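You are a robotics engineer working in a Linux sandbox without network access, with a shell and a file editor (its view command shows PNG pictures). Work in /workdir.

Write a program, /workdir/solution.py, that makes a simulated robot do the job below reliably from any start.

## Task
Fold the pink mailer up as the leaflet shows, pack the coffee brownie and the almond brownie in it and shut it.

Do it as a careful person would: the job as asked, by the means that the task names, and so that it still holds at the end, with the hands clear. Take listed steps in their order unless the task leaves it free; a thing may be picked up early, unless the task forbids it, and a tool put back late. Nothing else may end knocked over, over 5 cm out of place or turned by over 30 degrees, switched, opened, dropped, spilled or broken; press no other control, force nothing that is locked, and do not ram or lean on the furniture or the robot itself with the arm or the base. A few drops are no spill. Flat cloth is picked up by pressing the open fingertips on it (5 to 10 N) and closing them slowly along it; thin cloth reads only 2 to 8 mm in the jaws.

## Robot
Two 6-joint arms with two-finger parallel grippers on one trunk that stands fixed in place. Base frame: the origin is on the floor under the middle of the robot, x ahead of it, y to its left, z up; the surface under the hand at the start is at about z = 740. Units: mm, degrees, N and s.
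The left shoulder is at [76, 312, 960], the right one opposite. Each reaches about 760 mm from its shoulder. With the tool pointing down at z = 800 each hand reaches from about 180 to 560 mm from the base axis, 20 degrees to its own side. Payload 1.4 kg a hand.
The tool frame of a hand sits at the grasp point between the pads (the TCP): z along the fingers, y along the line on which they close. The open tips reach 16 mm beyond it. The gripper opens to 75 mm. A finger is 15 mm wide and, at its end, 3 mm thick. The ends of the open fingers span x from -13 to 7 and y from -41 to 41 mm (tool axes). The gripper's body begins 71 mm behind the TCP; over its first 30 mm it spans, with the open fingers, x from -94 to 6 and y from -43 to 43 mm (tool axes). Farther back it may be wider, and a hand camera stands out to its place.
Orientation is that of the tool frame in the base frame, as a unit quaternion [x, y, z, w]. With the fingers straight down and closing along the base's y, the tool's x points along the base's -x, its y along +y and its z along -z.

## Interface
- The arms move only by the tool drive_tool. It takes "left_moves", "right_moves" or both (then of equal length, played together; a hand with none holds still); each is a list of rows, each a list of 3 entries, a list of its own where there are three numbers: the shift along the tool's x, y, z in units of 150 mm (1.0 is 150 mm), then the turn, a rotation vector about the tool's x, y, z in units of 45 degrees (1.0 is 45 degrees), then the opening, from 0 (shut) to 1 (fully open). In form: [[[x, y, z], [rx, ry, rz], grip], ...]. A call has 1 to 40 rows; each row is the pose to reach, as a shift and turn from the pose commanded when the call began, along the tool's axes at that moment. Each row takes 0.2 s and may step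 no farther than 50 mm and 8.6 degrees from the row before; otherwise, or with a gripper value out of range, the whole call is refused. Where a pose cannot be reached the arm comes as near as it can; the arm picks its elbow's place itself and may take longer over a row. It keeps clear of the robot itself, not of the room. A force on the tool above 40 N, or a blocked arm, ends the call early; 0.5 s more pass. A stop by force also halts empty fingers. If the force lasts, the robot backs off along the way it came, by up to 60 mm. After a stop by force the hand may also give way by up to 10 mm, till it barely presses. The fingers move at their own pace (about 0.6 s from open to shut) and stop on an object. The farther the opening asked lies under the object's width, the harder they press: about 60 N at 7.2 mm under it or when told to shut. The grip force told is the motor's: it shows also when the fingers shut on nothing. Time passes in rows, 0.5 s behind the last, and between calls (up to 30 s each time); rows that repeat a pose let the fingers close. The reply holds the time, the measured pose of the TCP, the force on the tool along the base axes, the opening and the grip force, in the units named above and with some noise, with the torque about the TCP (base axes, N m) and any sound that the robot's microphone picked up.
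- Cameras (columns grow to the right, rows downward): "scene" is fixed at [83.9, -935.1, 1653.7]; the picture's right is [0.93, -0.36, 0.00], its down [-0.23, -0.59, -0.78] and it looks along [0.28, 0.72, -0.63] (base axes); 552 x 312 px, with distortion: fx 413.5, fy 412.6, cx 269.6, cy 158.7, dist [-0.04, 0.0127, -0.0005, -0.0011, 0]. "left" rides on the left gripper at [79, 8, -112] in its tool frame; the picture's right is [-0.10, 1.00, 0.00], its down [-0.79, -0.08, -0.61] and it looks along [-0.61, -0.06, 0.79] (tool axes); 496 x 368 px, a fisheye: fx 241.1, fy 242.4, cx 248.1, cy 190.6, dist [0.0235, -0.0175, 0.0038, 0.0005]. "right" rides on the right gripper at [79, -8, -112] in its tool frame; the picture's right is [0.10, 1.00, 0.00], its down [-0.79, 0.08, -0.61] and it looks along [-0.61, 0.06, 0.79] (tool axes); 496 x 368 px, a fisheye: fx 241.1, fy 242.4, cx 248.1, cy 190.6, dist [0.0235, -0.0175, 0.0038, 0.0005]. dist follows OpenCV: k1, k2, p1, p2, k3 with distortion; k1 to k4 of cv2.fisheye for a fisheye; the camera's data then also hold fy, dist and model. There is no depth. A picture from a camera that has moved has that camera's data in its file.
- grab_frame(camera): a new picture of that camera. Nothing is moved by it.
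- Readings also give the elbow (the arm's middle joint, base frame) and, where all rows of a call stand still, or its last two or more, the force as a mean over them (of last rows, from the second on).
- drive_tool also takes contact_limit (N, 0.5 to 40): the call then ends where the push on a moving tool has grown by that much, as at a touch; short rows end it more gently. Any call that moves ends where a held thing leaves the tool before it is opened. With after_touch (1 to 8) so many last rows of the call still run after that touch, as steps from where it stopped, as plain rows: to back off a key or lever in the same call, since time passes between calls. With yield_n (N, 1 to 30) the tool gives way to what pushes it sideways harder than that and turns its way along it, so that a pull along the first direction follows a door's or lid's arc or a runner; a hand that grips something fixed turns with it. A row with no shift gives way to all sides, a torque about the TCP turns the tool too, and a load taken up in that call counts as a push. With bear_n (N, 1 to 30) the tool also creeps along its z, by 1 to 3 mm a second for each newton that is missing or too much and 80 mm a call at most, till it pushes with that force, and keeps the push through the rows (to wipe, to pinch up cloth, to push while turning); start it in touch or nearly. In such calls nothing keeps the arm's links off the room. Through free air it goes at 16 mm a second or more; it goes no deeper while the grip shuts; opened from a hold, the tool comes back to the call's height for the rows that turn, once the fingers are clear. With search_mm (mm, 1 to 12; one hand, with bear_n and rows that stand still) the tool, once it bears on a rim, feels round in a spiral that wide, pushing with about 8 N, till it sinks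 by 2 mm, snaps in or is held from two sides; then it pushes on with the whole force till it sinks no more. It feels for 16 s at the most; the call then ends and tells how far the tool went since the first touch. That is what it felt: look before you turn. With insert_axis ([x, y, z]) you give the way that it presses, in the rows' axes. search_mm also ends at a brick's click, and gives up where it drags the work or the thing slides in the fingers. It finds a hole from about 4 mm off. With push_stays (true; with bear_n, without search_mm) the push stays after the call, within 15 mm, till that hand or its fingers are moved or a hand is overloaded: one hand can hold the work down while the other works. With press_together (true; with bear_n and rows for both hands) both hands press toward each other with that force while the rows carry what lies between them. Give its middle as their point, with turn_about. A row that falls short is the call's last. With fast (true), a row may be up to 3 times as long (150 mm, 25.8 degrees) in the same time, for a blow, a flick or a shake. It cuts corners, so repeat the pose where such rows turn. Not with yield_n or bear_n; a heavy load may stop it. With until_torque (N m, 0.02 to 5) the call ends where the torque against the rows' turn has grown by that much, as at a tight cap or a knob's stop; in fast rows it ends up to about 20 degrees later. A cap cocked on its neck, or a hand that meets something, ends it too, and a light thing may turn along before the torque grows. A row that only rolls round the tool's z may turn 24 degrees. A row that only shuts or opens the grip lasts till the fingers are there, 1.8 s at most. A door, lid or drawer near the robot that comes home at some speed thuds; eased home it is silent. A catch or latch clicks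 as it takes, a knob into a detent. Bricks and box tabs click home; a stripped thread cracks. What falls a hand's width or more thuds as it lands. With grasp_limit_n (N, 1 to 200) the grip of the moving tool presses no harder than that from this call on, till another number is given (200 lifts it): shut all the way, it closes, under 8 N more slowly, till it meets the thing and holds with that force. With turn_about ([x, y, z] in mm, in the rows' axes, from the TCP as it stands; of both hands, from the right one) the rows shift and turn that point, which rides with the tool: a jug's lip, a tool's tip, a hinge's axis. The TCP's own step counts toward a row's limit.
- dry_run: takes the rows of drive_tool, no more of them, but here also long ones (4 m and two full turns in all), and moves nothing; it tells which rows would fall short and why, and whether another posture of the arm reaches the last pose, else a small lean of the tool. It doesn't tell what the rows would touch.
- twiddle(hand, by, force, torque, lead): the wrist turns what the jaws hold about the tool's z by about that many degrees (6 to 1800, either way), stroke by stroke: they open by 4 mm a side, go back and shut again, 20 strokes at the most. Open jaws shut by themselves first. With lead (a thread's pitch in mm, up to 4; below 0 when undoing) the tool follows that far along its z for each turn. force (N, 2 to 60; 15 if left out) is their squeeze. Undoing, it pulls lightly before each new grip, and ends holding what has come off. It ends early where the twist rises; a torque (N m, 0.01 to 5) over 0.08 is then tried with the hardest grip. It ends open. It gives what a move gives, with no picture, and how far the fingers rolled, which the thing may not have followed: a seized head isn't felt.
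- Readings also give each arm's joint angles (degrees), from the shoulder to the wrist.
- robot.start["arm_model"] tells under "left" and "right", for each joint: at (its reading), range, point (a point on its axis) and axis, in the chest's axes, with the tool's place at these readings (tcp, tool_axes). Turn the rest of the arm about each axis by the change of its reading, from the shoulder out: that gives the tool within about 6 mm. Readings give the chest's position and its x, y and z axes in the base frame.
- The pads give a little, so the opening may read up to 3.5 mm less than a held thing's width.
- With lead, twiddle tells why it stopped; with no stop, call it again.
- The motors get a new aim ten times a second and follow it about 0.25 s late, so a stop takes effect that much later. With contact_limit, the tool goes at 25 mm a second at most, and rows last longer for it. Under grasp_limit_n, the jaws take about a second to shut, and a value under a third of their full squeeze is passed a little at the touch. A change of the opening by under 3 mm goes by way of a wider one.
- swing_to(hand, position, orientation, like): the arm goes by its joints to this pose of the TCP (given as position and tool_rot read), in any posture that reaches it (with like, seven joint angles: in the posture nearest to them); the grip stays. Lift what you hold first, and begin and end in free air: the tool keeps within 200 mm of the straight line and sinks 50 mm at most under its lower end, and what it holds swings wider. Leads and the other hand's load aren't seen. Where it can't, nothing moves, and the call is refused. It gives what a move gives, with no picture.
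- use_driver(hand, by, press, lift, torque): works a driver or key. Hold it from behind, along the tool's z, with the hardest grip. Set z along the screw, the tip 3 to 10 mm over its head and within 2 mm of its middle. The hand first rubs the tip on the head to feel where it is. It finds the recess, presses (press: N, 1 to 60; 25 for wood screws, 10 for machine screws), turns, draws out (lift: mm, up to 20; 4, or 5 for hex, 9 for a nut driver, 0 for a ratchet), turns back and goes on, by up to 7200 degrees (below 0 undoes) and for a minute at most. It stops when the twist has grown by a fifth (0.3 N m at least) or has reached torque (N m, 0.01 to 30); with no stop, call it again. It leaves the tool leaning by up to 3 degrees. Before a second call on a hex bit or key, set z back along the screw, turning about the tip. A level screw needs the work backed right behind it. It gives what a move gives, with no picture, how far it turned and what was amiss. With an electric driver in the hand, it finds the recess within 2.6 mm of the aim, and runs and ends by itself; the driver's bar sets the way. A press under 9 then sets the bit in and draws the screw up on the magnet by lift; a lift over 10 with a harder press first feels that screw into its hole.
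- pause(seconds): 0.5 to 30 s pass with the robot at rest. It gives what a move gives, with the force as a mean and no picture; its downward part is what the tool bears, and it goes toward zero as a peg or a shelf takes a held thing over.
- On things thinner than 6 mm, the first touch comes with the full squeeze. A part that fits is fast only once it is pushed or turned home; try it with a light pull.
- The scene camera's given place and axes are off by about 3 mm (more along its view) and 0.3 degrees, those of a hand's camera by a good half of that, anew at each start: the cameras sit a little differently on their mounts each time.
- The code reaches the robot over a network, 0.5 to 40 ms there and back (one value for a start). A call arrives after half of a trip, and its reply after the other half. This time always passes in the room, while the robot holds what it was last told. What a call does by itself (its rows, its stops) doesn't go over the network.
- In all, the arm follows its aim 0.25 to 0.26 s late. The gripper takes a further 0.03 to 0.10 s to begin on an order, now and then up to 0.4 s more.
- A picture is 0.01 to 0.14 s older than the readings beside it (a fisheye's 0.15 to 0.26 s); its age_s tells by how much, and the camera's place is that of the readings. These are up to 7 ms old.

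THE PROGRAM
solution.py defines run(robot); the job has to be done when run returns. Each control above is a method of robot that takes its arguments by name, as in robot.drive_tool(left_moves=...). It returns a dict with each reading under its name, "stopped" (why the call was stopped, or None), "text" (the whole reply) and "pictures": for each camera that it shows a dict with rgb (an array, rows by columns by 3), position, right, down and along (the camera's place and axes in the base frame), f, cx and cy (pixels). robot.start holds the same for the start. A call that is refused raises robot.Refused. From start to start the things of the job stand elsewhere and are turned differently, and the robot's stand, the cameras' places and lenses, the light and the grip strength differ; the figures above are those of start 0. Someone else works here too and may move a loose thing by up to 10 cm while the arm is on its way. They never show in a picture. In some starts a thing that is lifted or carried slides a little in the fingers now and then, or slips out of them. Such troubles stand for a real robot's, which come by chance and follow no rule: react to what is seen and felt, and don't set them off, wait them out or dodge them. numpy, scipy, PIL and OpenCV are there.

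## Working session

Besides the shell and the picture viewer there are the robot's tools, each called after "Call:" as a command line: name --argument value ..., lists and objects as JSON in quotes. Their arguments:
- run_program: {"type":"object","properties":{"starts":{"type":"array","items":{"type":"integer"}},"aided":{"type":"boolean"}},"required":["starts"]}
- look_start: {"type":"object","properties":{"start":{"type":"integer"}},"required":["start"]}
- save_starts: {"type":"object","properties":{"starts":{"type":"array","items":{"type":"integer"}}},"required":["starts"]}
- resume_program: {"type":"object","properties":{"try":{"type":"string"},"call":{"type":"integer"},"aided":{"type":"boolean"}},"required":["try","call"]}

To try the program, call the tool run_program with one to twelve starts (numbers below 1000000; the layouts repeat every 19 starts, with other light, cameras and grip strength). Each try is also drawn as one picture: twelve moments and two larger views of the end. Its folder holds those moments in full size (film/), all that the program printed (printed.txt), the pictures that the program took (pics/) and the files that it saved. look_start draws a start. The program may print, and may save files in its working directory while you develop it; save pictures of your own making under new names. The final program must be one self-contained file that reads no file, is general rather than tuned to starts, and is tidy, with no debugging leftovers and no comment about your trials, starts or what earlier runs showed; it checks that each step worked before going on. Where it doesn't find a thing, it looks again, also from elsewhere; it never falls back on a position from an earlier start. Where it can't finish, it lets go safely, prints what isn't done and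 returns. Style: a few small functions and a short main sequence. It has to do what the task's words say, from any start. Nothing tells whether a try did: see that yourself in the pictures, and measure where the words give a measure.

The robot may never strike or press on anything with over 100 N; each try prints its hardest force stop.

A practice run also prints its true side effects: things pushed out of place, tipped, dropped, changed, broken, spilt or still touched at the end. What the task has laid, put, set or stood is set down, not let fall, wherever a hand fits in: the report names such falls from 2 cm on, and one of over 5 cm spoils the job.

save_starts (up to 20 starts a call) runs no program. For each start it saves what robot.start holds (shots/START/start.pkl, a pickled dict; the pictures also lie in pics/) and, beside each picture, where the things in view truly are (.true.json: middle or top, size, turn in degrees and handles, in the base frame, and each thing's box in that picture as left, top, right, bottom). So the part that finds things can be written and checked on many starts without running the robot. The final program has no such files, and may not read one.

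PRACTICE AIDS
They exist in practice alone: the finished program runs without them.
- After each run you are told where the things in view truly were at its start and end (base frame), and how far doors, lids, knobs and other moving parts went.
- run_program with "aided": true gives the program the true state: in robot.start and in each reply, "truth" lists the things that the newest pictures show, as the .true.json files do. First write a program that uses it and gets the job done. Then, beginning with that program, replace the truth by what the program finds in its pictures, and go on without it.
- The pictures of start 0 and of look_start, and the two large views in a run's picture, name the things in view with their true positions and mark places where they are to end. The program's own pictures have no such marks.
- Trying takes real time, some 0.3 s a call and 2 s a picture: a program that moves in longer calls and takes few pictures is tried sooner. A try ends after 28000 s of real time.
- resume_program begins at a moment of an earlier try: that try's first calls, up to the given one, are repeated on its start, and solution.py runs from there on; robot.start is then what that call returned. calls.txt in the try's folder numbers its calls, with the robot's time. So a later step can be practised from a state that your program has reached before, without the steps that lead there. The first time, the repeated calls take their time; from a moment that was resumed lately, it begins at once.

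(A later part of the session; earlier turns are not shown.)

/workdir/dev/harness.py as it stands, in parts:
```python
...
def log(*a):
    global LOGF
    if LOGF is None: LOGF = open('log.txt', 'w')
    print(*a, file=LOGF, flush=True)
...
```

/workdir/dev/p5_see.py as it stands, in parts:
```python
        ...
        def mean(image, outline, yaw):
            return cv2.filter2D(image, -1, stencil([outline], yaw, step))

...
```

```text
truly, parts that move: pink mailer right front ear turns from 90 (shut) to 0 (open) degrees: -0 at the start, -0 to 0.4 on the way, 0.4 at the end; pink mailer front wall turns from 90 (shut) to 0 (open) degrees: 0 at the start, -0.5 to 11.8 on the way, 0 at the end; pink mailer right outer wall turns from 90 (shut) to 0 (open) degrees: 0 at the start, 0 to 0.2 on the way, 0.1 at the end; pink mailer right wall top turns from 90 (shut) to 0 (open) degrees: 0 at the start, -0.1 to 0.5 on the way, 0.3 at the end; pink mailer left wall top turns from 90 (shut) to 0 (open) degrees: 0 at the start, -0.1 to 0.5 on the way, 0.2 at the end; pink mailer left inner wall turns from 90 (shut) to 0 (open) degrees: 0 at the start, 0 to 0.2 on the way, 0.1 at the end; pink mailer left outer wall turns from 90 (shut) to 0 (open) degrees: 0 at the start, 0 to 0.1 on the way, 0 at the end; pink mailer left front ear turns from 90 (shut) to 0 (open) degrees: -0 at the start, -0 to 0.2 on the way, 0.2 at the end

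start 49: the program ran to its end; ended at 698 s after 377 calls; force stops 0; side effects: none; picture: runs/055_start49/film.png
truly, at the start (base frame, mm): pink mailer middle [362.0, -17.0, 741.0], turned -96.0 degrees; coffee brownie middle [528.0, 272.0, 750.0], turned 90.0 degrees; pink mailer inside top [366.0, -17.0, 743.0], turned -96.0 degrees; almond brownie middle [318.0, -287.0, 750.0], turned -1.0 degrees; pink mailer right wall top middle [345.0, -181.0, 741.0], turned to 0.0 degrees (shut 90.0, open 0.0); pink mailer right inner wall middle [341.0, -215.0, 741.0], turned to 0.0 degrees (shut 90.0, open 0.0); pink mailer right outer wall middle [348.0, -146.0, 741.0], turned to 0.0 degrees (shut 90.0, open 0.0); pink mailer right back ear middle [440.0, -148.0, 741.0], turned to 0.0 degrees (shut 90.0, open 0.0); pink mailer right front ear middle [258.0, -129.0, 741.0], turned to -0.0 degrees (shut 90.0, open 0.0); pink mailer right lid wing middle [535.0, -146.0, 741.0], turned to 0.0 degrees (shut 90.0, open 0.0); pink mailer back wall middle [454.0, -26.0, 741.0], turned to -0.0 degrees (shut 90.0, open 0.0); pink mailer front wall middle [269.0, -7.0, 741.0], turned to 0.0 degrees (shut 90.0, open 0.0); pink mailer lid middle [545.0, -36.0, 741.0], turned to -0.0 degrees (shut 90.0, open 0.0); pink mailer left outer wall middle [375.0, 113.0, 741.0], turned to 0.0 degrees (shut 90.0, open 0.0); pink mailer left back ear middle [465.0, 96.0, 741.0], turned to 0.0 degrees (shut 90.0, open 0.0); pink mailer left front ear middle [283.0, 115.0, 741.0], turned to -0.0 degrees (shut 90.0, open 0.0)
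truly, at the end (base frame, mm): pink mailer middle [393.0, -3.0, 742.0], turned -93.0 degrees; coffee brownie middle [385.0, 442.0, 750.0], turned -2.0 degrees; pink mailer inside top [397.0, -4.0, 743.0], turned -93.0 degrees; almond brownie middle [389.0, -445.0, 750.0], turned -1.0 degrees; pink mailer front wall middle [300.0, 2.0, 742.0], turned to 0.1 degrees (shut 90.0, open 0.0); pink mailer right front ear middle [295.0, -121.0, 742.0], turned to 0.4 degrees (shut 90.0, open 0.0); pink mailer right outer wall middle [386.0, -133.0, 742.0], turned to 0.2 degrees (shut 90.0, open 0.0); pink mailer right wall top middle [384.0, -168.0, 742.0], turned to 0.4 degrees (shut 90.0, open 0.0); pink mailer right inner wall middle [382.0, -202.0, 742.0], turned to 0.1 degrees (shut 90.0, open 0.0); pink mailer left front ear middle [308.0, 124.0, 742.0], turned to 0.4 degrees (shut 90.0, open 0.0); pink mailer back wall middle [486.0, -8.0, 742.0], turned to -0.1 degrees (shut 90.0, open 0.0); pink mailer right back ear middle [478.0, -130.0, 742.0], turned to 0.2 degrees (shut 90.0, open 0.0); pink mailer left outer wall middle [400.0, 127.0, 742.0], turned to 0.1 degrees (shut 90.0, open 0.0); pink mailer left wall top middle [402.0, 161.0, 742.0], turned to 0.1 degrees (shut 90.0, open 0.0); pink mailer left back ear middle [491.0, 114.0, 742.0], turned to 0.2 degrees (shut 90.0, open 0.0); pink mailer left inner wall middle [403.0, 196.0, 742.0], turned to 0.1 degrees (shut 90.0, open 0.0)
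truly, parts that move: pink mailer right wall top turns from 90 (shut) to 0 (open) degrees: 0 at the start, -0.1 to 0.6 on the way, 0.4 at the end; pink mailer right inner wall turns from 90 (shut) to 0 (open) degrees: 0 at the start, 0 to 0.2 on the way, 0.1 at the end; pink mailer right outer wall turns from 90 (shut) to 0 (open) degrees: 0 at the start, 0 to 0.2 on the way, 0.2 at the end; pink mailer right back ear turns from 90 (shut) to 0 (open) degrees: 0 at the start, 0 to 0.2 on the way, 0.2 at the end; pink mailer right front ear turns from 90 (shut) to 0 (open) degrees: -0 at the start, -0 to 0.4 on the way, 0.4 at the end; pink mailer right lid wing turns from 90 (shut) to 0 (open) degrees: 0 at the start, 0 to 0.1 on the way, 0.1 at the end; pink mailer back wall turns from 90 (shut) to 0 (open) degrees: -0 at the start, -0.1 to -0 on the way, -0.1 at the end; pink mailer front wall turns from 90 (shut) to 0 (open) degrees: 0 at the start, 0 to 11.7 on the way, 0.1 at the end

start 24: the program ran to its end; ended at 724 s after 385 calls; force stops 0; side effects: none; picture: runs/055_start24/film.png
truly, at the start (base frame, mm): pink mailer middle [449.0, 18.0, 741.0], turned 162.0 degrees; coffee brownie middle [590.0, 251.0, 750.0], turned -153.0 degrees; pink mailer inside top [448.0, 15.0, 743.0], turned 162.0 degrees; almond brownie middle [445.0, -410.0, 750.0], turned 100.0 degrees; pink mailer tuck flap middle [364.0, -240.0, 741.0], turned to -0.0 degrees (shut 90.0, open 0.0); pink mailer lid middle [391.0, -157.0, 741.0], turned to -0.0 degrees (shut 90.0, open 0.0); pink mailer right lid wing middle [286.0, -123.0, 741.0], turned to 0.0 degrees (shut 90.0, open 0.0); pink mailer back wall middle [420.0, -70.0, 741.0], turned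 to -0.0 degrees (shut 90.0, open 0.0); pink mailer left lid wing middle [496.0, -192.0, 741.0], turned to 0.0 degrees (shut 90.0, open 0.0); pink mailer right back ear middle [304.0, -30.0, 741.0], turned to 0.0 degrees (shut 90.0, open 0.0); pink mailer left back ear middle [537.0, -107.0, 741.0], turned to 0.0 degrees (shut 90.0, open 0.0); pink mailer right outer wall middle [326.0, 59.0, 741.0], turned to -0.0 degrees (shut 90.0, open 0.0); pink mailer right wall top middle [293.0, 70.0, 741.0], turned to 0.0 degrees (shut 90.0, open 0.0); pink mailer right inner wall middle [260.0, 81.0, 741.0], turned to -0.0 degrees (shut 90.0, open 0.0); pink mailer left outer wall middle [573.0, -23.0, 741.0], turned to 0.0 degrees (shut 90.0, open 0.0); pink mailer left wall top middle [606.0, -34.0, 741.0], turned to 0.0 degrees (shut 90.0, open 0.0)
truly, at the end (base frame, mm): pink mailer middle [455.0, 0.0, 742.0], turned -93.0 degrees; coffee brownie middle [387.0, 447.0, 750.0], turned 179.0 degrees; pink mailer inside top [459.0, 0.0, 743.0], turned -93.0 degrees; almond brownie middle [382.0, -436.0, 750.0], turned -180.0 degrees; pink mailer right front ear middle [358.0, -117.0, 742.0], turned to 0.3 degrees (shut 90.0, open 0.0); pink mailer front wall middle [363.0, 5.0, 742.0], turned to 0.0 degrees (shut 90.0, open 0.0); pink mailer right outer wall middle [449.0, -129.0, 742.0], turned to 0.0 degrees (shut 90.0, open 0.0); pink mailer right wall top middle [447.0, -164.0, 742.0], turned to 0.2 degrees (shut 90.0, open 0.0); pink mailer right inner wall middle [445.0, -198.0, 742.0], turned to 0.2 degrees (shut 90.0, open 0.0); pink mailer left front ear middle [370.0, 127.0, 742.0], turned to 0.4 degrees (shut 90.0, open 0.0); pink mailer right back ear middle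 [541.0, -126.0, 742.0], turned to 0.2 degrees (shut 90.0, open 0.0); pink mailer back wall middle [548.0, -4.0, 742.0], turned to -0.0 degrees (shut 90.0, open 0.0); pink mailer left outer wall middle [462.0, 130.0, 742.0], turned to 0.0 degrees (shut 90.0, open 0.0); pink mailer left wall top middle [464.0, 165.0, 742.0], turned to 0.1 degrees (shut 90.0, open 0.0); pink mailer left back ear middle [553.0, 118.0, 742.0], turned to 0.2 degrees (shut 90.0, open 0.0); pink mailer left inner wall middle [465.0, 199.0, 742.0], turned to 0.0 degrees (shut 90.0, open 0.0)
truly, parts that move: pink mailer tuck flap turns from 90 (shut) to 0 (open) degrees: -0 at the start, -0 to -0 on the way, 0 at the end; pink mailer lid turns from 90 (shut) to 0 (open) degrees: -0 at the start, -0 to 0.1 on the way, -0 at the end; pink mailer right lid wing turns from 90 (shut) to 0 (open) degrees: 0 at the start, 0 to 0.4 on the way, 0.3 at the end; pink mailer back wall turns from 90 (shut) to 0 (open) degrees: -0 at the start, -0.2 to 0.1 on the way, -0 at the end; pink mailer left lid wing turns from 90 (shut) to 0 (open) degrees: 0 at the start, 0 to 0.4 on the way, 0.3 at the end; pink mailer right back ear turns from 90 (shut) to 0 (open) degrees: 0 at the start, 0 to 0.3 on the way, 0.2 at the end; pink mailer left back ear turns from 90 (shut) to 0 (open) degrees: 0 at the start, 0 to 0.4 on the way, 0.2 at the end; pink mailer right outer wall turns from 90 (shut) to 0 (open) degrees: -0 at the start, -0 to 0.2 on the way, 0 at the end

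start 30: the program ran to its end; ended at 696 s after 356 calls; force stops 0; side effects: none; picture: runs/055_start30/film.png
truly, at the start (base frame, mm): pink mailer middle [362.0, -17.0, 741.0], turned -96.0 degrees; coffee brownie middle [528.0, 272.0, 750.0], turned 90.0 degrees; pink mailer inside top [366.0, -17.0, 743.0], turned -96.0 degrees; almond brownie middle [318.0, -287.0, 750.0], turned -1.0 degrees; pink mailer left front ear middle [283.0, 115.0, 741.0], turned to -0.0 degrees (shut 90.0, open 0.0); pink mailer left outer wall middle [375.0, 113.0, 741.0], turned to 0.0 degrees (shut 90.0, open 0.0); pink mailer left wall top middle [379.0, 147.0, 741.0], turned to 0.0 degrees (shut 90.0, open 0.0); pink mailer left inner wall middle [382.0, 181.0, 741.0], turned to 0.0 degrees (shut 90.0, open 0.0); pink mailer right outer wall middle [348.0, -146.0, 741.0], turned to 0.0 degrees (shut 90.0, open 0.0); pink mailer front wall middle [269.0, -7.0, 741.0], turned to 0.0 degrees (shut 90.0, open 0.0); pink mailer right front ear middle [258.0, -129.0, 741.0], turned to -0.0 degrees (shut 90.0, open 0.0); pink mailer right wall top middle [345.0, -181.0, 741.0], turned to 0.0 degrees (shut 90.0, open 0.0); pink mailer right inner wall middle [341.0, -215.0, 741.0], turned to 0.0 degrees (shut 90.0, open 0.0); pink mailer left back ear middle [465.0, 96.0, 741.0], turned to 0.0 degrees (shut 90.0, open 0.0); pink mailer right back ear middle [440.0, -148.0, 741.0], turned to 0.0 degrees (shut 90.0, open 0.0); pink mailer back wall middle [454.0, -26.0, 741.0], turned to -0.0 degrees (shut 90.0, open 0.0)
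truly, at the end (base frame, mm): pink mailer middle [402.0, 5.0, 742.0], turned -92.0 degrees; coffee brownie middle [387.0, 446.0, 750.0], turned 0.0 degrees; pink mailer inside top [406.0, 5.0, 743.0], turned -92.0 degrees; almond brownie middle [379.0, -440.0, 750.0], turned 0.0 degrees; pink mailer right front ear middle [307.0, -114.0, 742.0], turned to 0.3 degrees (shut 90.0, open 0.0); pink mailer front wall middle [309.0, 8.0, 742.0], turned to 0.1 degrees (shut 90.0, open 0.0); pink mailer right outer wall middle [398.0, -125.0, 742.0], turned to 0.1 degrees (shut 90.0, open 0.0); pink mailer right wall top middle [397.0, -159.0, 742.0], turned to 0.1 degrees (shut 90.0, open 0.0); pink mailer right inner wall middle [396.0, -194.0, 742.0], turned to 0.0 degrees (shut 90.0, open 0.0); pink mailer left front ear middle [314.0, 130.0, 742.0], turned to 0.3 degrees (shut 90.0, open 0.0); pink mailer right back ear middle [490.0, -120.0, 742.0], turned to 0.1 degrees (shut 90.0, open 0.0); pink mailer back wall middle [495.0, 3.0, 742.0], turned to -0.1 degrees (shut 90.0, open 0.0); pink mailer left outer wall middle [406.0, 135.0, 742.0], turned to 0.1 degrees (shut 90.0, open 0.0); pink mailer left wall top middle [407.0, 170.0, 742.0], turned to 0.1 degrees (shut 90.0, open 0.0); pink mailer left back ear middle [497.0, 125.0, 742.0], turned to 0.2 degrees (shut 90.0, open 0.0); pink mailer left inner wall middle [408.0, 204.0, 742.0], turned to 0.0 degrees (shut 90.0, open 0.0)
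truly, parts that move: pink mailer left front ear turns from 90 (shut) to 0 (open) degrees: -0 at the start, -0 to 0.4 on the way, 0.3 at the end; pink mailer left outer wall turns from 90 (shut) to 0 (open) degrees: 0 at the start, 0 to 0.2 on the way, 0.1 at the end; pink mailer left wall top turns from 90 (shut) to 0 (open) degrees: 0 at the start, -0.1 to 0.2 on the way, 0.1 at the end; pink mailer left inner wall turns from 90 (shut) to 0 (open) degrees: 0 at the start, -0.1 to 0.1 on the way, 0 at the end; pink mailer right outer wall turns from 90 (shut) to 0 (open) degrees: 0 at the start, 0 to 0.2 on the way, 0.1 at the end; pink mailer front wall turns from 90 (shut) to 0 (open) degrees: 0 at the start, 0 to 12.5 on the way, 0.1 at the end; pink mailer right front ear turns from 90 (shut) to 0 (open) degrees: -0 at the start, -0 to 0.3 on the way, 0.3 at the end; pink mailer right wall top turns from 90 (shut) to 0 (open) degrees: 0 at the start, -0.2 to 0.3 on the way, 0.1 at the end

start 13: the program ran to its end; ended at 706 s after 356 calls; force stops 0; side effects: none; picture: runs/055_start13/film.png
truly, at the start (base frame, mm): pink mailer middle [454.0, 100.0, 741.0], turned -154.0 degrees; coffee brownie middle [322.0, 466.0, 750.0], turned 129.0 degrees; pink mailer inside top [456.0, 96.0, 743.0], turned -154.0 degrees; almond brownie middle [392.0, -272.0, 750.0], turned -20.0 degrees; pink mailer front wall middle [413.0, 183.0, 741.0], turned to 0.0 degrees (shut 90.0, open 0.0); pink mailer right inner wall middle [275.0, 12.0, 741.0], turned to 0.0 degrees (shut 90.0, open 0.0); pink mailer right wall top middle [306.0, 27.0, 741.0], turned to 0.0 degrees (shut 90.0, open 0.0); pink mailer right front ear middle [304.0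, 128.0, 741.0], turned to -0.0 degrees (shut 90.0, open 0.0); pink mailer right back ear middle [385.0, -37.0, 741.0], turned to 0.0 degrees (shut 90.0, open 0.0); pink mailer right outer wall middle [337.0, 42.0, 741.0], turned to 0.0 degrees (shut 90.0, open 0.0); pink mailer left front ear middle [523.0, 236.0, 741.0], turned to -0.0 degrees (shut 90.0, open 0.0); pink mailer right lid wing middle [437.0, -115.0, 741.0], turned to 0.0 degrees (shut 90.0, open 0.0); pink mailer left outer wall middle [571.0, 157.0, 741.0], turned to 0.0 degrees (shut 90.0, open 0.0); pink mailer back wall middle [495.0, 16.0, 741.0], turned to -0.0 degrees (shut 90.0, open 0.0); pink mailer left wall top middle [602.0, 173.0, 741.0], turned to 0.0 degrees (shut 90.0, open 0.0); pink mailer lid middle [536.0, -66.0, 741.0], turned to -0.0 degrees (shut 90.0, open 0.0)
truly, at the end (base frame, mm): pink mailer middle [410.0, 1.0, 742.0], turned -88.0 degrees; coffee brownie middle [322.0, 466.0, 750.0], turned 129.0 degrees; pink mailer inside top [414.0, 1.0, 743.0], turned -88.0 degrees; almond brownie middle [386.0, -440.0, 750.0], turned 0.0 degrees; pink mailer front wall middle [317.0, -2.0, 742.0], turned to 0.0 degrees (shut 90.0, open 0.0); pink mailer right front ear middle [323.0, -125.0, 742.0], turned to 0.4 degrees (shut 90.0, open 0.0); pink mailer right outer wall middle [415.0, -129.0, 742.0], turned to 0.2 degrees (shut 90.0, open 0.0); pink mailer right wall top middle [416.0, -164.0, 742.0], turned to 0.2 degrees (shut 90.0, open 0.0); pink mailer right inner wall middle [417.0, -198.0, 742.0], turned to 0.1 degrees (shut 90.0, open 0.0); pink mailer left front ear middle [314.0, 120.0, 742.0], turned to 0.3 degrees (shut 90.0, open 0.0); pink mailer right back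 ear middle [506.0, -118.0, 742.0], turned to 0.1 degrees (shut 90.0, open 0.0); pink mailer back wall middle [503.0, 4.0, 742.0], turned to -0.0 degrees (shut 90.0, open 0.0); pink mailer left outer wall middle [405.0, 131.0, 742.0], turned to 0.0 degrees (shut 90.0, open 0.0); pink mailer left wall top middle [404.0, 166.0, 742.0], turned to 0.1 degrees (shut 90.0, open 0.0); pink mailer left back ear middle [497.0, 127.0, 742.0], turned to 0.0 degrees (shut 90.0, open 0.0); pink mailer left inner wall middle [403.0, 200.0, 742.0], turned to 0.0 degrees (shut 90.0, open 0.0)
truly, parts that move: pink mailer front wall turns from 90 (shut) to 0 (open) degrees: 0 at the start, 0 to 12.5 on the way, 0 at the end; pink mailer right inner wall turns from 90 (shut) to 0 (open) degrees: 0 at the start, 0 to 0.2 on the way, 0.1 at the end; pink mailer right wall top turns from 90 (shut) to 0 (open) degrees: 0 at the start, -0.1 to 0.5 on the way, 0.2 at the end; pink mailer right front ear turns from 90 (shut) to 0 (open) degrees: -0 at the start, -0 to 0.4 on the way, 0.4 at the end; pink mailer right back ear turns from 90 (shut) to 0 (open) degrees: 0 at the start, 0 to 0.2 on the way, 0.1 at the end; pink mailer right outer wall turns from 90 (shut) to 0 (open) degrees: 0 at the start, 0 to 0.4 on the way, 0.2 at the end; pink mailer left front ear turns from 90 (shut) to 0 (open) degrees: -0 at the start, -0 to 0.3 on the way, 0.3 at the end; pink mailer right lid wing turns from 90 (shut) to 0 (open) degrees: 0 at the start, 0 to 0.1 on the way, 0.1 at the end

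start 6: the program ran to its end; ended at 740 s after 383 calls; force stops 0; side effects: none; picture: runs/055_start6/film.png
truly, at the start (base frame, mm): pink mailer middle [459.0, 5.0, 741.0], turned -90.0 degrees; coffee brownie middle [455.0, 380.0, 750.0], turned -159.0 degrees; pink mailer inside top [463.0, 5.0, 743.0], turned -90.0 degrees; almond brownie middle [607.0, -328.0, 750.0], turned -67.0 degrees; pink mailer left front ear middle [368.0, 128.0, 741.0], turned to -0.0 degrees (shut 90.0, open 0.0); pink mailer left inner wall middle [460.0, 204.0, 741.0], turned to 0.0 degrees (shut 90.0, open 0.0); pink mailer left wall top middle [460.0, 170.0, 741.0], turned to 0.0 degrees (shut 90.0, open 0.0); pink mailer left outer wall middle [459.0, 135.0, 741.0], turned to 0.0 degrees (shut 90.0, open 0.0); pink mailer front wall middle [366.0, 6.0, 741.0], turned to 0.0 degrees (shut 90.0, open 0.0); pink mailer left back ear middle [551.0, 127.0, 741.0], turned to 0.0 degrees (shut 90.0, open 0.0); pink mailer back wall middle [552.0, 5.0, 741.0], turned to -0.0 degrees (shut 90.0, open 0.0); pink mailer right front ear middle [366.0, -117.0, 741.0], turned to -0.0 degrees (shut 90.0, open 0.0); pink mailer left lid wing middle [645.0, 115.0, 741.0], turned to 0.0 degrees (shut 90.0, open 0.0); pink mailer right outer wall middle [458.0, -125.0, 741.0], turned to 0.0 degrees (shut 90.0, open 0.0); pink mailer right inner wall middle [458.0, -194.0, 741.0], turned to 0.0 degrees (shut 90.0, open 0.0); pink mailer lid middle [643.0, 4.0, 741.0], turned to -0.0 degrees (shut 90.0, open 0.0)
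truly, at the end (base frame, mm): pink mailer middle [437.0, 4.0, 742.0], turned -90.0 degrees; coffee brownie middle [375.0, 439.0, 750.0], turned 179.0 degrees; pink mailer inside top [441.0, 4.0, 743.0], turned -90.0 degrees; pink mailer front wall middle [344.0, 4.0, 742.0], turned to 0.0 degrees (shut 90.0, open 0.0); pink mailer right front ear middle [344.0, -118.0, 742.0], turned to 0.4 degrees (shut 90.0, open 0.0); pink mailer right outer wall middle [436.0, -126.0, 742.0], turned to 0.3 degrees (shut 90.0, open 0.0); pink mailer right wall top middle [436.0, -161.0, 742.0], turned to 0.1 degrees (shut 90.0, open 0.0); pink mailer right inner wall middle [436.0, -195.0, 742.0], turned to 0.1 degrees (shut 90.0, open 0.0); pink mailer left front ear middle [345.0, 126.0, 742.0], turned to 0.3 degrees (shut 90.0, open 0.0); pink mailer back wall middle [530.0, 3.0, 742.0], turned to -0.1 degrees (shut 90.0, open 0.0); pink mailer right back ear middle [528.0, -119.0, 742.0], turned to 0.2 degrees (shut 90.0, open 0.0); pink mailer left outer wall middle [437.0, 134.0, 742.0], turned to 0.2 degrees (shut 90.0, open 0.0); pink mailer left wall top middle [437.0, 169.0, 742.0], turned to 0.0 degrees (shut 90.0, open 0.0); pink mailer left back ear middle [529.0, 126.0, 742.0], turned to 0.0 degrees (shut 90.0, open 0.0); pink mailer left inner wall middle [437.0, 203.0, 742.0], turned to 0.0 degrees (shut 90.0, open 0.0); pink mailer lid middle [621.0, 3.0, 741.0], turned to 0.0 degrees (shut 90.0, open 0.0)
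truly, parts that move: pink mailer left front ear turns from 90 (shut) to 0 (open) degrees: -0 at the start, -0 to 0.5 on the way, 0.3 at the end; pink mailer left inner wall turns from 90 (shut) to 0 (open) degrees: 0 at the start, 0 to 0.2 on the way, 0 at the end; pink mailer left wall top turns from 90 (shut) to 0 (open) degrees: 0 at the start, -0.2 to 0.3 on the way, 0 at the end; pink mailer left outer wall turns from 90 (shut) to 0 (open) degrees: 0 at the start, 0 to 0.2 on the way, 0.2 at the end; pink mailer front wall turns from 90 (shut) to 0 (open) degrees: 0 at the start, 0 to 14.1 on the way, 0 at the end; pink mailer left back ear turns from 90 (shut) to 0 (open) degrees: 0 at the start, 0 to 0.1 on the way, 0 at the end; pink mailer back wall turns from 90 (shut) to 0 (open) degrees: -0 at the start, -0.1 to -0 on the way, -0.1 at the end; pink mailer right front ear turns from 90 (shut) to 0 (open) degrees: -0 at the start, -0 to 0.5 on the way, 0.4 at the end

start 38: the program ran to its end; ended at 758 s after 390 calls; force stops 0; side effects: none; picture: runs/055_start38/film.png
truly, at the start (base frame, mm): pink mailer middle [400.0, 2.0, 741.0], turned -54.0 degrees; coffee brownie middle [579.0, 377.0, 750.0], turned 87.0 degrees; pink mailer inside top [404.0, 4.0, 743.0], turned -54.0 degrees; almond brownie middle [368.0, -315.0, 750.0], turned -88.0 degrees; pink mailer front wall middle [325.0, -53.0, 741.0], turned to 0.0 degrees (shut 90.0, open 0.0); pink mailer left front ear middle [254.0, 47.0, 741.0], turned to -0.0 degrees (shut 90.0, open 0.0); pink mailer right front ear middle [398.0, -151.0, 741.0], turned to -0.0 degrees (shut 90.0, open 0.0); pink mailer left outer wall middle [324.0, 107.0, 741.0], turned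 to 0.0 degrees (shut 90.0, open 0.0); pink mailer right outer wall middle [476.0, -104.0, 741.0], turned to 0.0 degrees (shut 90.0, open 0.0); pink mailer left wall top middle [304.0, 135.0, 741.0], turned to 0.0 degrees (shut 90.0, open 0.0); pink mailer right wall top middle [497.0, -132.0, 741.0], turned to 0.0 degrees (shut 90.0, open 0.0); pink mailer left inner wall middle [284.0, 163.0, 741.0], turned to 0.0 degrees (shut 90.0, open 0.0); pink mailer back wall middle [476.0, 56.0, 741.0], turned to -0.0 degrees (shut 90.0, open 0.0); pink mailer right inner wall middle [517.0, -160.0, 741.0], turned to 0.0 degrees (shut 90.0, open 0.0); pink mailer left back ear middle [403.0, 155.0, 741.0], turned to 0.0 degrees (shut 90.0, open 0.0); pink mailer right back ear middle [546.0, -44.0, 741.0], turned to 0.0 degrees (shut 90.0, open 0.0)
truly, at the end (base frame, mm): pink mailer middle [382.0, -2.0, 742.0], turned -92.0 degrees; coffee brownie middle [378.0, 431.0, 750.0], turned -180.0 degrees; pink mailer inside top [386.0, -2.0, 743.0], turned -92.0 degrees; almond brownie middle [378.0, -456.0, 750.0], turned -1.0 degrees; pink mailer front wall middle [289.0, 1.0, 742.0], turned to 0.0 degrees (shut 90.0, open 0.0); pink mailer right front ear middle [285.0, -121.0, 742.0], turned to 0.3 degrees (shut 90.0, open 0.0); pink mailer right outer wall middle [376.0, -132.0, 742.0], turned to 0.2 degrees (shut 90.0, open 0.0); pink mailer right wall top middle [375.0, -167.0, 742.0], turned to 0.3 degrees (shut 90.0, open 0.0); pink mailer right inner wall middle [374.0, -201.0, 742.0], turned to 0.0 degrees (shut 90.0, open 0.0); pink mailer left front ear middle [295.0, 124.0, 742.0], turned to 0.3 degrees (shut 90.0, open 0.0); pink mailer back wall middle [475.0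, -6.0, 742.0], turned to -0.1 degrees (shut 90.0, open 0.0); pink mailer right back ear middle [468.0, -128.0, 742.0], turned to 0.1 degrees (shut 90.0, open 0.0); pink mailer left outer wall middle [387.0, 128.0, 742.0], turned to 0.1 degrees (shut 90.0, open 0.0); pink mailer left wall top middle [388.0, 162.0, 742.0], turned to 0.0 degrees (shut 90.0, open 0.0); pink mailer left back ear middle [478.0, 116.0, 742.0], turned to 0.2 degrees (shut 90.0, open 0.0); pink mailer left inner wall middle [390.0, 197.0, 742.0], turned to 0.1 degrees (shut 90.0, open 0.0)
truly, parts that move: pink mailer front wall turns from 90 (shut) to 0 (open) degrees: 0 at the start, 0 to 12.3 on the way, 0 at the end; pink mailer left front ear turns from 90 (shut) to 0 (open) degrees: -0 at the start, -0 to 0.3 on the way, 0.3 at the end; pink mailer right front ear turns from 90 (shut) to 0 (open) degrees: -0 at the start, -0 to 0.3 on the way, 0.3 at the end; pink mailer left outer wall turns from 90 (shut) to 0 (open) degrees: 0 at the start, 0 to 0.1 on the way, 0.1 at the end; pink mailer right outer wall turns from 90 (shut) to 0 (open) degrees: 0 at the start, 0 to 0.2 on the way, 0.2 at the end; pink mailer left wall top turns from 90 (shut) to 0 (open) degrees: 0 at the start, -0.2 to 0.1 on the way, 0 at the end; pink mailer right wall top turns from 90 (shut) to 0 (open) degrees: 0 at the start, -0.1 to 0.7 on the way, 0.3 at the end; pink mailer left inner wall turns from 90 (shut) to 0 (open) degrees: 0 at the start, 0 to 0.2 on the way, 0.1 at the end

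start 48: the program ran to its end; ended at 741 s after 364 calls; force stops 0; side effects: none; picture: runs/055_start48/film.png
truly, at the start (base frame, mm): pink mailer middle [333.0, 102.0, 741.0], turned -88.0 degrees; coffee brownie middle [358.0, 381.0, 750.0], turned 171.0 degrees; pink mailer inside top [337.0, 102.0, 743.0], turned -88.0 degrees; almond brownie middle [562.0, -213.0, 750.0], turned 58.0 degrees; pink mailer left wall top middle [328.0, 267.0, 741.0], turned to 0.0 degrees (shut 90.0, open 0.0); pink mailer left inner wall middle [327.0, 301.0, 741.0], turned to 0.0 degrees (shut 90.0, open 0.0); pink mailer left outer wall middle [329.0, 232.0, 741.0], turned to 0.0 degrees (shut 90.0, open 0.0); pink mailer left front ear middle [237.0, 222.0, 741.0], turned to -0.0 degrees (shut 90.0, open 0.0); pink mailer left back ear middle [421.0, 227.0, 741.0], turned to 0.0 degrees (shut 90.0, open 0.0); pink mailer front wall middle [240.0, 100.0, 741.0], turned to 0.0 degrees (shut 90.0, open 0.0); pink mailer back wall middle [426.0, 105.0, 741.0], turned to -0.0 degrees (shut 90.0, open 0.0); pink mailer left lid wing middle [515.0, 218.0, 741.0], turned to 0.0 degrees (shut 90.0, open 0.0); pink mailer lid middle [517.0, 108.0, 741.0], turned to -0.0 degrees (shut 90.0, open 0.0); pink mailer right front ear middle [245.0, -23.0, 741.0], turned to -0.0 degrees (shut 90.0, open 0.0); pink mailer right outer wall middle [337.0, -28.0, 741.0], turned to 0.0 degrees (shut 90.0, open 0.0); pink mailer right back ear middle [428.0, -17.0, 741.0], turned to 0.0 degrees (shut 90.0, open 0.0)
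truly, at the end (base frame, mm): pink mailer middle [361.0, 16.0, 742.0], turned -92.0 degrees; coffee brownie middle [376.0, 444.0, 750.0], turned -180.0 degrees; pink mailer inside top [365.0, 16.0, 743.0], turned -92.0 degrees; almond brownie middle [374.0, -439.0, 750.0], turned -2.0 degrees; pink mailer right front ear middle [266.0, -104.0, 742.0], turned to 0.3 degrees (shut 90.0, open 0.0); pink mailer front wall middle [268.0, 19.0, 742.0], turned to 0.1 degrees (shut 90.0, open 0.0); pink mailer right outer wall middle [357.0, -114.0, 742.0], turned to 0.2 degrees (shut 90.0, open 0.0); pink mailer right wall top middle [357.0, -149.0, 742.0], turned to 0.0 degrees (shut 90.0, open 0.0); pink mailer right inner wall middle [356.0, -183.0, 742.0], turned to 0.1 degrees (shut 90.0, open 0.0); pink mailer left front ear middle [273.0, 141.0, 742.0], turned to 0.3 degrees (shut 90.0, open 0.0); pink mailer right back ear middle [449.0, -109.0, 742.0], turned to 0.1 degrees (shut 90.0, open 0.0); pink mailer back wall middle [454.0, 14.0, 742.0], turned to -0.1 degrees (shut 90.0, open 0.0); pink mailer left outer wall middle [364.0, 146.0, 742.0], turned to 0.1 degrees (shut 90.0, open 0.0); pink mailer left wall top middle [365.0, 181.0, 742.0], turned to 0.1 degrees (shut 90.0, open 0.0); pink mailer left back ear middle [456.0, 136.0, 742.0], turned to 0.2 degrees (shut 90.0, open 0.0); pink mailer left inner wall middle [366.0, 215.0, 742.0], turned to 0.1 degrees (shut 90.0, open 0.0)
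truly, parts that move: pink mailer left wall top turns from 90 (shut) to 0 (open) degrees: 0 at the start, -0.1 to 0.3 on the way, 0.1 at the end; pink mailer left inner wall turns from 90 (shut) to 0 (open) degrees: 0 at the start, -0.1 to 0.2 on the way, 0.1 at the end; pink mailer left outer wall turns from 90 (shut) to 0 (open) degrees: 0 at the start, 0 to 0.2 on the way, 0.1 at the end; pink mailer left front ear turns from 90 (shut) to 0 (open) degrees: -0 at the start, -0 to 0.3 on the way, 0.3 at the end; pink mailer left back ear turns from 90 (shut) to 0 (open) degrees: 0 at the start, 0 to 0.2 on the way, 0.2 at the end; pink mailer front wall turns from 90 (shut) to 0 (open) degrees: 0 at the start, 0 to 13.2 on the way, 0.1 at the end; pink mailer back wall turns from 90 (shut) to 0 (open) degrees: -0 at the start, -0.1 to -0 on the way, -0.1 at the end; pink mailer left lid wing turns from 90 (shut) to 0 (open) degrees: 0 at the start, 0 to 0.1 on the way, 0.1 at the end

start 25: the program ran to its end; ended at 723 s after 374 calls; force stops 3, the hardest at 40 N; side effects: none; picture: runs/055_start25/film.png
truly, at the start (base frame, mm): pink mailer middle [459.0, 5.0, 741.0], turned -90.0 degrees; coffee brownie middle [455.0, 380.0, 750.0], turned -159.0 degrees; pink mailer inside top [463.0, 5.0, 743.0], turned -90.0 degrees; almond brownie middle [607.0, -328.0, 750.0], turned -67.0 degrees; pink mailer left front ear middle [368.0, 128.0, 741.0], turned to -0.0 degrees (shut 90.0, open 0.0); pink mailer left wall top middle [460.0, 170.0, 741.0], turned to 0.0 degrees (shut 90.0, open 0.0); pink mailer left outer wall middle [459.0, 135.0, 741.0], turned to 0.0 degrees (shut 90.0, open 0.0); pink mailer left inner wall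 middle [460.0, 204.0, 741.0], turned to 0.0 degrees (shut 90.0, open 0.0); pink mailer front wall middle [366.0, 6.0, 741.0], turned to 0.0 degrees (shut 90.0, open 0.0); pink mailer left back ear middle [551.0, 127.0, 741.0], turned to 0.0 degrees (shut 90.0, open 0.0); pink mailer right front ear middle [366.0, -117.0, 741.0], turned to -0.0 degrees (shut 90.0, open 0.0); pink mailer back wall middle [552.0, 5.0, 741.0], turned to -0.0 degrees (shut 90.0, open 0.0); pink mailer right inner wall middle [458.0, -194.0, 741.0], turned to 0.0 degrees (shut 90.0, open 0.0); pink mailer right outer wall middle [458.0, -125.0, 741.0], turned to 0.0 degrees (shut 90.0, open 0.0); pink mailer right wall top middle [458.0, -160.0, 741.0], turned to 0.0 degrees (shut 90.0, open 0.0); pink mailer left lid wing middle [645.0, 115.0, 741.0], turned to 0.0 degrees (shut 90.0, open 0.0)
truly, at the end (base frame, mm): pink mailer middle [447.0, 17.0, 742.0], turned -91.0 degrees; coffee brownie middle [382.0, 447.0, 750.0], turned 180.0 degrees; pink mailer inside top [451.0, 17.0, 743.0], turned -91.0 degrees; almond brownie middle [382.0, -435.0, 750.0], turned -1.0 degrees; pink mailer front wall middle [354.0, 19.0, 742.0], turned to 0.1 degrees (shut 90.0, open 0.0); pink mailer right front ear middle [353.0, -103.0, 742.0], turned to 0.1 degrees (shut 90.0, open 0.0); pink mailer right outer wall middle [444.0, -113.0, 742.0], turned to 0.2 degrees (shut 90.0, open 0.0); pink mailer right wall top middle [444.0, -148.0, 742.0], turned to 0.0 degrees (shut 90.0, open 0.0); pink mailer right inner wall middle [443.0, -182.0, 742.0], turned to 0.0 degrees (shut 90.0, open 0.0); pink mailer left front ear middle [358.0, 141.0, 742.0], turned to 0.2 degrees (shut 90.0, open 0.0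); pink mailer back wall middle [540.0, 15.0, 742.0], turned to -0.1 degrees (shut 90.0, open 0.0); pink mailer right back ear middle [536.0, -107.0, 742.0], turned to 0.2 degrees (shut 90.0, open 0.0); pink mailer left outer wall middle [449.0, 147.0, 742.0], turned to 0.2 degrees (shut 90.0, open 0.0); pink mailer left wall top middle [450.0, 182.0, 742.0], turned to -0.1 degrees (shut 90.0, open 0.0); pink mailer left back ear middle [541.0, 138.0, 742.0], turned to 0.1 degrees (shut 90.0, open 0.0); pink mailer left inner wall middle [451.0, 216.0, 742.0], turned to -0.0 degrees (shut 90.0, open 0.0)
truly, parts that move: pink mailer left front ear turns from 90 (shut) to 0 (open) degrees: -0 at the start, -0 to 0.2 on the way, 0.2 at the end; pink mailer left wall top turns from 90 (shut) to 0 (open) degrees: 0 at the start, -0.1 to 0.3 on the way, -0.1 at the end; pink mailer left outer wall turns from 90 (shut) to 0 (open) degrees: 0 at the start, 0 to 0.2 on the way, 0.2 at the end; pink mailer left inner wall turns from 90 (shut) to 0 (open) degrees: 0 at the start, 0 to 0.2 on the way, -0 at the end; pink mailer front wall turns from 90 (shut) to 0 (open) degrees: 0 at the start, 0 to 15.4 on the way, 0.1 at the end; pink mailer left back ear turns from 90 (shut) to 0 (open) degrees: 0 at the start, 0 to 0.2 on the way, 0.1 at the end; pink mailer right front ear turns from 90 (shut) to 0 (open) degrees: -0 at the start, -0 to 0.1 on the way, 0.1 at the end; pink mailer back wall turns from 90 (shut) to 0 (open) degrees: -0 at the start, -0.2 to -0 on the way, -0.1 at the end

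start 46: the program ran to its end; ended at 695 s after 360 calls; force stops 0; side effects: none; picture: runs/055_start46/film.png
truly, at the start (base frame, mm): pink mailer middle [425.0, 100.0, 741.0], turned -96.0 degrees; coffee brownie middle [547.0, 496.0, 750.0], turned -178.0 degrees; pink mailer inside top [429.0, 99.0, 743.0], turned -96.0 degrees; almond brownie middle [453.0, -261.0, 750.0], turned 38.0 degrees; pink mailer left inner wall middle [445.0, 298.0, 741.0], turned to 0.0 degrees (shut 90.0, open 0.0); pink mailer left front ear middle [346.0, 231.0, 741.0], turned to -0.0 degrees (shut 90.0, open 0.0); pink mailer left wall top middle [442.0, 264.0, 741.0], turned to 0.0 degrees (shut 90.0, open 0.0); pink mailer right inner wall middle [404.0, -98.0, 741.0], turned to 0.0 degrees (shut 90.0, open 0.0); pink mailer left outer wall middle [438.0, 229.0, 741.0], turned to 0.0 degrees (shut 90.0, open 0.0); pink mailer right wall top middle [407.0, -64.0, 741.0], turned to 0.0 degrees (shut 90.0, open 0.0)
truly, at the end (base frame, mm): pink mailer middle [427.0, -8.0, 742.0], turned -90.0 degrees; coffee brownie middle [547.0, 496.0, 750.0], turned -178.0 degrees; pink mailer inside top [431.0, -8.0, 743.0], turned -90.0 degrees; almond brownie middle [381.0, -456.0, 750.0], turned 2.0 degrees; pink mailer right front ear middle [335.0, -130.0, 742.0], turned to 0.2 degrees (shut 90.0, open 0.0); pink mailer front wall middle [335.0, -7.0, 742.0], turned to 0.0 degrees (shut 90.0, open 0.0); pink mailer right outer wall middle [427.0, -138.0, 742.0], turned to 0.0 degrees (shut 90.0, open 0.0); pink mailer right wall top middle [426.0, -173.0, 742.0], turned to 0.1 degrees (shut 90.0, open 0.0); pink mailer right inner wall middle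 [426.0, -207.0, 742.0], turned to 0.1 degrees (shut 90.0, open 0.0); pink mailer left front ear middle [337.0, 115.0, 742.0], turned to 0.2 degrees (shut 90.0, open 0.0); pink mailer right back ear middle [518.0, -131.0, 742.0], turned to 0.1 degrees (shut 90.0, open 0.0); pink mailer back wall middle [521.0, -9.0, 742.0], turned to -0.1 degrees (shut 90.0, open 0.0); pink mailer left outer wall middle [428.0, 122.0, 742.0], turned to 0.1 degrees (shut 90.0, open 0.0); pink mailer left wall top middle [429.0, 157.0, 742.0], turned to 0.1 degrees (shut 90.0, open 0.0); pink mailer left back ear middle [520.0, 114.0, 742.0], turned to 0.2 degrees (shut 90.0, open 0.0); pink mailer left inner wall middle [429.0, 191.0, 742.0], turned to 0.0 degrees (shut 90.0, open 0.0)
truly, parts that move: pink mailer left inner wall turns from 90 (shut) to 0 (open) degrees: 0 at the start, 0 to 0.1 on the way, 0 at the end; pink mailer left front ear turns from 90 (shut) to 0 (open) degrees: -0 at the start, -0 to 0.3 on the way, 0.2 at the end; pink mailer left wall top turns from 90 (shut) to 0 (open) degrees: 0 at the start, -0.1 to 0.4 on the way, 0.1 at the end; pink mailer right inner wall turns from 90 (shut) to 0 (open) degrees: 0 at the start, 0 to 0.2 on the way, 0.1 at the end; pink mailer left outer wall turns from 90 (shut) to 0 (open) degrees: 0 at the start, 0 to 0.2 on the way, 0.1 at the end; pink mailer right wall top turns from 90 (shut) to 0 (open) degrees: 0 at the start, -0.2 to 0.4 on the way, 0.1 at the end; pink mailer front wall turns from 90 (shut) to 0 (open) degrees: 0 at the start, 0 to 12.6 on the way, 0 at the end; pink mailer left back ear turns from 90 (shut) to 0 (open) degrees: 0 at the start, 0 to 0.2 on the way, 0.2 at the end
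```

```bash
cd /workdir/runs; cat > /workdir/dev/a_55.py <<'E'
import glob,re,collections,numpy as np
S=collections.defaultdict(list); T=collections.defaultdict(list)
for d in sorted(glob.glob('/workdir/runs/055_*')):
    s=d.split('start')[1]
    for l in open(d+'/log.txt'):
        if l.startswith('STROKE'): w=l.split(); S[w[1]].append(float(w[4]))
        if l.startswith('TRIAL'): w=l.split(); T[w[1]].append((s,float(w[2][2:]),float(w[3][3:]),[tuple(map(float,re.findall(r'-?[\d.]+',x))) for x in w[4:]]))
for k,v in S.items(): print(k,np.round(np.percentile(v,[0,10,50,90]),2),len(v))
for k,v in T.items():
    F=np.array([x[1] for x in v]); A=np.array([x[3] for x in v])
    print(k,'ok',(F>5).sum(),'/',len(F),'g>60:',(A[:,2,4]>60).sum(),'g10>57:',(A[:,3,4]>57).sum(),'dv %.1f'%np.mean([x[2] for x in v]),'v',A[:,:,1].mean(0).round(1),'r',A[:,:,3].mean(0).round(1),'fail',[x[0] for x in v if x[1]<=5])
E
python3 ../dev/a_55.py; grep -h "TRIAL" 055_start49/log.txt 055_start43/log.txt; grep -h STOPPED 055_*/log.txt | cut -c1-170; grep -h -B1 "low look" 055_*/log.txt | grep -v "low look\|^--" | cut -c1-100 | awk '{print $2,$(NF-4),$(NF-3),$(NF-2),$NF}' | tr '\n' ';'
```

```text
bring10 [0.34 0.45 0.64 0.85] 22
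f5 [0.46 0.5  0.6  0.69] 24
f9 [0.54 0.55 0.64 0.74] 24
r5 [0.48 0.52 0.58 0.62] 24
r9 [0.56 0.59 0.63 0.69] 24
f7fast [0.48 0.51 0.6  0.78] 24
f7open [0.43 0.43 0.54 0.69] 24
base ok 20 / 24 g>60: 12 g10>57: 16 dv -0.3 v [-1.2 -2.2 -5.7 -2.8] r [-0.3 -0.4 -1.1 -0.4] fail ['42', '43', '43', '49']
r0 ok 5 / 24 g>60: 10 g10>57: 5 dv 0.8 v [-0.7 -0.5 -4.  -0.9] r [-0.1 -0.  -0.8 -0.2] fail ['13', '13', '24', '24', '30', '30', '38', '38', '39', '39', '42', '42', '43', '43', '46', '49', '49', '6', '6']
r4 ok 12 / 23 g>60: 3 g10>57: 6 dv -1.4 v [-1.7 -4.9 -9.3 -4.4] r [-0.4 -1.3 -2.2 -0.9] fail ['30', '38', '38', '39', '39', '42', '42', '43', '43', '49', '49']
p3 ok 21 / 23 g>60: 7 g10>57: 14 dv 0.8 v [-1.   0.9 -2.4 -1.9] r [-0.2  0.2 -0.4 -0.2] fail ['24', '43']
sh ok 20 / 23 g>60: 19 g10>57: 19 dv 1.0 v [-1.3 -4.4 -6.9 -2.1] r [-0.3 -1.1 -1.9 -0.2] fail ['38', '43', '43']
in2 ok 19 / 24 g>60: 13 g10>57: 16 dv 0.5 v [-1.  -3.5 -7.5 -1.8] r [-0.2 -0.6 -1.4 -0.2] fail ['24', '24', '42', '43', '43']
f4 ok 20 / 24 g>60: 5 g10>57: 11 dv 0.8 v [-0.2 -0.8 -5.8 -2.1] r [-0.   0.  -1.  -0.2] fail ['42', '43', '43', '49']
f4p ok 20 / 24 g>60: 9 g10>57: 11 dv 2.9 v [ 0.5  0.5 -3.3 -0.7] r [ 0.1 -0.1 -1.2  0.1] fail ['24', '42', '43', '43']
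TRIAL base F=0.1 dv=-1.8 o(-1,-1,1)r-0.3g71.9 o(-1,-2,1)r-0.3g62.6 o(2,-7,-2)r-1.5g56.3 o(2,-3,0)r-0.4g53.6
TRIAL r0 F=0.1 dv=0.8 o(-1,0,1)r-0.1g71.9 o(-1,0,1)r0.2g62.9 o(2,-5,-2)r-1.1g56.5 o(1,-1,-1)r0.2g53.9
TRIAL r4 F=0.0 dv=-1.8 o(1,-2,2)r-0.4g71.9 o(0,-6,1)r-1.6g60.6 o(4,-11,-2)r-2.6g55.4 o(3,-5,0)r-0.8g53.9
TRIAL p3 F=10.9 dv=-0.4 o(0,-2,0)r-0.4g72.2 o(1,2,1)r0.1g62.6 o(2,-3,-1)r-0.4g57.7 o(2,-1,0)r0.6g57.7
TRIAL sh F=11.7 dv=1.3 o(-2,-2,1)r-0.4g72.2 o(-1,-4,1)r-0.9g61.8 o(0,-7,-1)r-1.9g60.9 o(1,-2,0)r-0.1g57.4
TRIAL in2 F=11.1 dv=0.2 o(0,-1,1)r-0.4g71.6 o(0,-3,1)r-0.5g62.6 o(3,-8,-2)r-1.8g56.8 o(2,-2,0)r0.1g56.5
TRIAL f4 F=11.1 dv=-0.2 o(0,-2,1)r-0.4g71.6 o(0,-1,2)r-0.1g62.1 o(4,-7,-2)r-1.4g56.8 o(3,-2,0)r0.2g56.8
TRIAL f4p F=11.2 dv=1.8 o(-1,0,2)r-0.1g71.9 o(0,1,2)r-0.1g61.5 o(2,-4,-1)r-1.5g56.5 o(1,-2,0)r0.2g56.5
TRIAL base F=11.4 dv=-0.6 o(-2,0,1)r-0.2g71.6 o(-1,-1,1)r-0.4g62.1 o(1,-6,-2)r-1.3g57.1 o(1,-2,0)r-0.0g56.8
TRIAL r0 F=0.1 dv=1.0 o(0,-1,0)r-0.1g72.2 o(1,2,1)r0.4g62.6 o(1,-4,-1)r-0.7g56.8 o(2,0,-1)r0.2g53.9
TRIAL r4 F=0.1 dv=-2.4 o(1,-2,1)r-0.6g71.9 o(1,-7,1)r-1.6g60.6 o(4,-12,-3)r-2.7g55.4 o(3,-5,0)r-0.7g53.9
TRIAL p3 F=11.2 dv=-0.8 o(0,-1,1)r-0.2g71.9 o(2,2,2)r0.2g62.1 o(3,-4,-1)r-0.8g56.8 o(2,-2,0)r0.1g56.8
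TRIAL sh F=11.4 dv=-0.7 o(1,-2,0)r-0.5g72.2 o(2,-4,1)r-0.8g63.2 o(3,-9,-1)r-2.1g56.5 o(2,-4,0)r-0.1g56.5
TRIAL in2 F=11.3 dv=0.4 o(0,-2,1)r-0.3g71.6 o(0,-2,1)r-0.6g62.9 o(1,-8,-1)r-2.0g56.8 o(1,-3,0)r0.1g56.8
TRIAL f4 F=0.0 dv=0.4 o(-2,1,2)r-0.1g72.2 o(-2,1,2)r0.0g61.8 o(1,-6,-2)r-1.1g56.3 o(1,-1,0)r-0.1g53.9
TRIAL f4p F=11.6 dv=1.2 o(-1,1,2)r0.2g71.9 o(0,1,2)r0.1g62.3 o(2,-5,-1)r-1.6g56.3 o(0,-3,0)r0.0g56.3
TRIAL base F=0.0 dv=-1.0 o(-1,-4,-2)r-0.7g71.8 o(-1,-6,-1)r-0.8g62.0 o(2,-13,-4)r-2.3g56.5 o(1,-8,-1)r-1.6g53.8
TRIAL r0 F=0.1 dv=1.1 o(-2,-2,0)r-0.3g72.0 o(-2,-4,0)r-0.8g61.8 o(-1,-9,-3)r-1.9g54.2 o(-2,-6,-2)r-1.2g53.5
TRIAL r4 F=0.1 dv=-0.8 o(-1,-2,2)r-0.5g71.5 o(-1,-7,0)r-1.6g62.5 o(2,-13,-3)r-2.9g56.0 o(2,-8,-2)r-1.9g53.5
TRIAL p3 F=0.1 dv=0.8 o(1,-3,0)r-0.5g71.8 o(3,-1,0)r-0.0g61.2 o(3,-7,-2)r-1.2g56.5 o(3,-6,-1)r-1.4g54.0
TRIAL sh F=0.0 dv=2.0 o(-1,-2,0)r-0.4g72.0 o(-1,-7,0)r-1.6g61.5 o(0,-13,-2)r-3.2g56.0 o(0,-7,-2)r-1.3g53.5
TRIAL in2 F=0.1 dv=0.4 o(-2,-2,2)r-0.6g71.5 o(-1,-7,0)r-1.9g60.5 o(1,-13,-4)r-3.3g54.5 o(1,-6,-2)r-1.3g54.0
TRIAL f4 F=0.1 dv=1.0 o(-1,0,1)r-0.2g72.2 o(-1,-3,1)r-0.3g61.5 o(1,-10,-3)r-2.0g56.5 o(1,-6,-2)r-1.6g53.8
TRIAL f4p F=0.1 dv=2.6 o(-1,-1,0)r-0.1g72.0 o(0,-3,1)r-0.6g61.0 o(0,-9,-2)r-2.8g56.2 o(0,-5,-2)r-1.3g53.8
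TRIAL base F=0.1 dv=0.0 o(0,-3,0)r-0.4g72.0 o(0,-5,0)r-0.8g61.2 o(2,-11,-4)r-2.3g56.8 o(3,-6,-2)r-1.5g54.0
TRIAL r0 F=0.1 dv=0.2 o(-1,-3,-1)r-0.7g72.0 o(-1,-4,-1)r-1.0g62.5 o(0,-8,-3)r-2.2g54.2 o(-1,-5,-2)r-1.8g54.0
TRIAL r4 F=0.1 dv=-0.2 o(-1,-2,1)r-0.5g72.0 o(-1,-6,0)r-1.6g61.0 o(0,-12,-3)r-2.8g56.2 o(1,-7,-2)r-2.0g53.2
TRIAL p3 F=11.9 dv=1.8 o(-1,-2,0)r-0.4g71.8 o(1,-1,0)r-0.1g61.8 o(1,-6,-2)r-1.4g57.5 o(1,-5,-1)r-1.1g57.2
TRIAL sh F=0.0 dv=0.5 o(0,-3,0)r-0.6g71.8 o(2,-7,0)r-2.1g61.8 o(2,-13,-2)r-3.4g56.2 o(2,-7,-2)r-1.9g53.8
TRIAL in2 F=0.1 dv=-0.2 o(0,-3,0)r-0.4g72.0 o(0,-6,0)r-1.0g62.2 o(1,-13,-3)r-2.5g56.5 o(1,-7,-2)r-1.7g53.8
TRIAL f4 F=0.1 dv=2.1 o(-1,0,1)r0.0g72.0 o(-1,-2,1)r-0.3g61.2 o(3,-10,-4)r-2.0g56.2 o(2,-5,-2)r-1.6g53.8
TRIAL f4p F=0.0 dv=1.9 o(-3,1,3)r0.1g71.8 o(-1,-2,2)r-1.2g60.8 o(0,-7,-2)r-2.9g54.5 o(-1,-4,-2)r-1.2g53.5
  #279 STOPPED stopped in row 2 (right hand): the force on the tool passed its limit at 40 N (the readings are from after the @ trial:4
  #331 STOPPED stopped in row 2 (right hand): the force on the tool passed its limit at 40 N (the readings are from after the @ trial:4
  #338 STOPPED stopped in row 2 (right hand): the force on the tool passed its limit at 40 N (the readings are from after the @ trial:4
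almond [-2. -1.5 -1.5] 0.39;almond -1. 0. ] 0.39;coffee 2. 0. ] 0.4;almond 3. -2. -19.] 0.19;coffee [-2. 2. -1.] 0.46;almond [-0.4 -2.6 -0.5] 0.4;coffee [2.5 2.6 1.5] 0.41;almond 0.5 32.8 26.5] 0.21;almond 0.8 1. ] 0.39;coffee 2.1 0. ] 0.54;almond [-8.8 4.6 -4.5] 0.24;almond -0.4 0. ] 0.39;coffee 2.2 0. ] 0.61;almond 1.2 -1.9 1.5] 0.4;coffee 2.8 3. -0.5] 0.48;almond 4. 0. -1.5] 0.4;coffee [-1. 3. -1.5] 0.51;almond -0.4 -1. ] 0.39;almond 3. -2. -2.] 0.32;coffee 2. 0. -1.] 0.46;almond [-0. -1. -0.5] 0.39;coffee 6. 35. -7.] 0.21;coffee 1. -0. 1.5] 0.44;almond 0. -19. ] 0.19;coffee 2. 2. ] 0.39;
```

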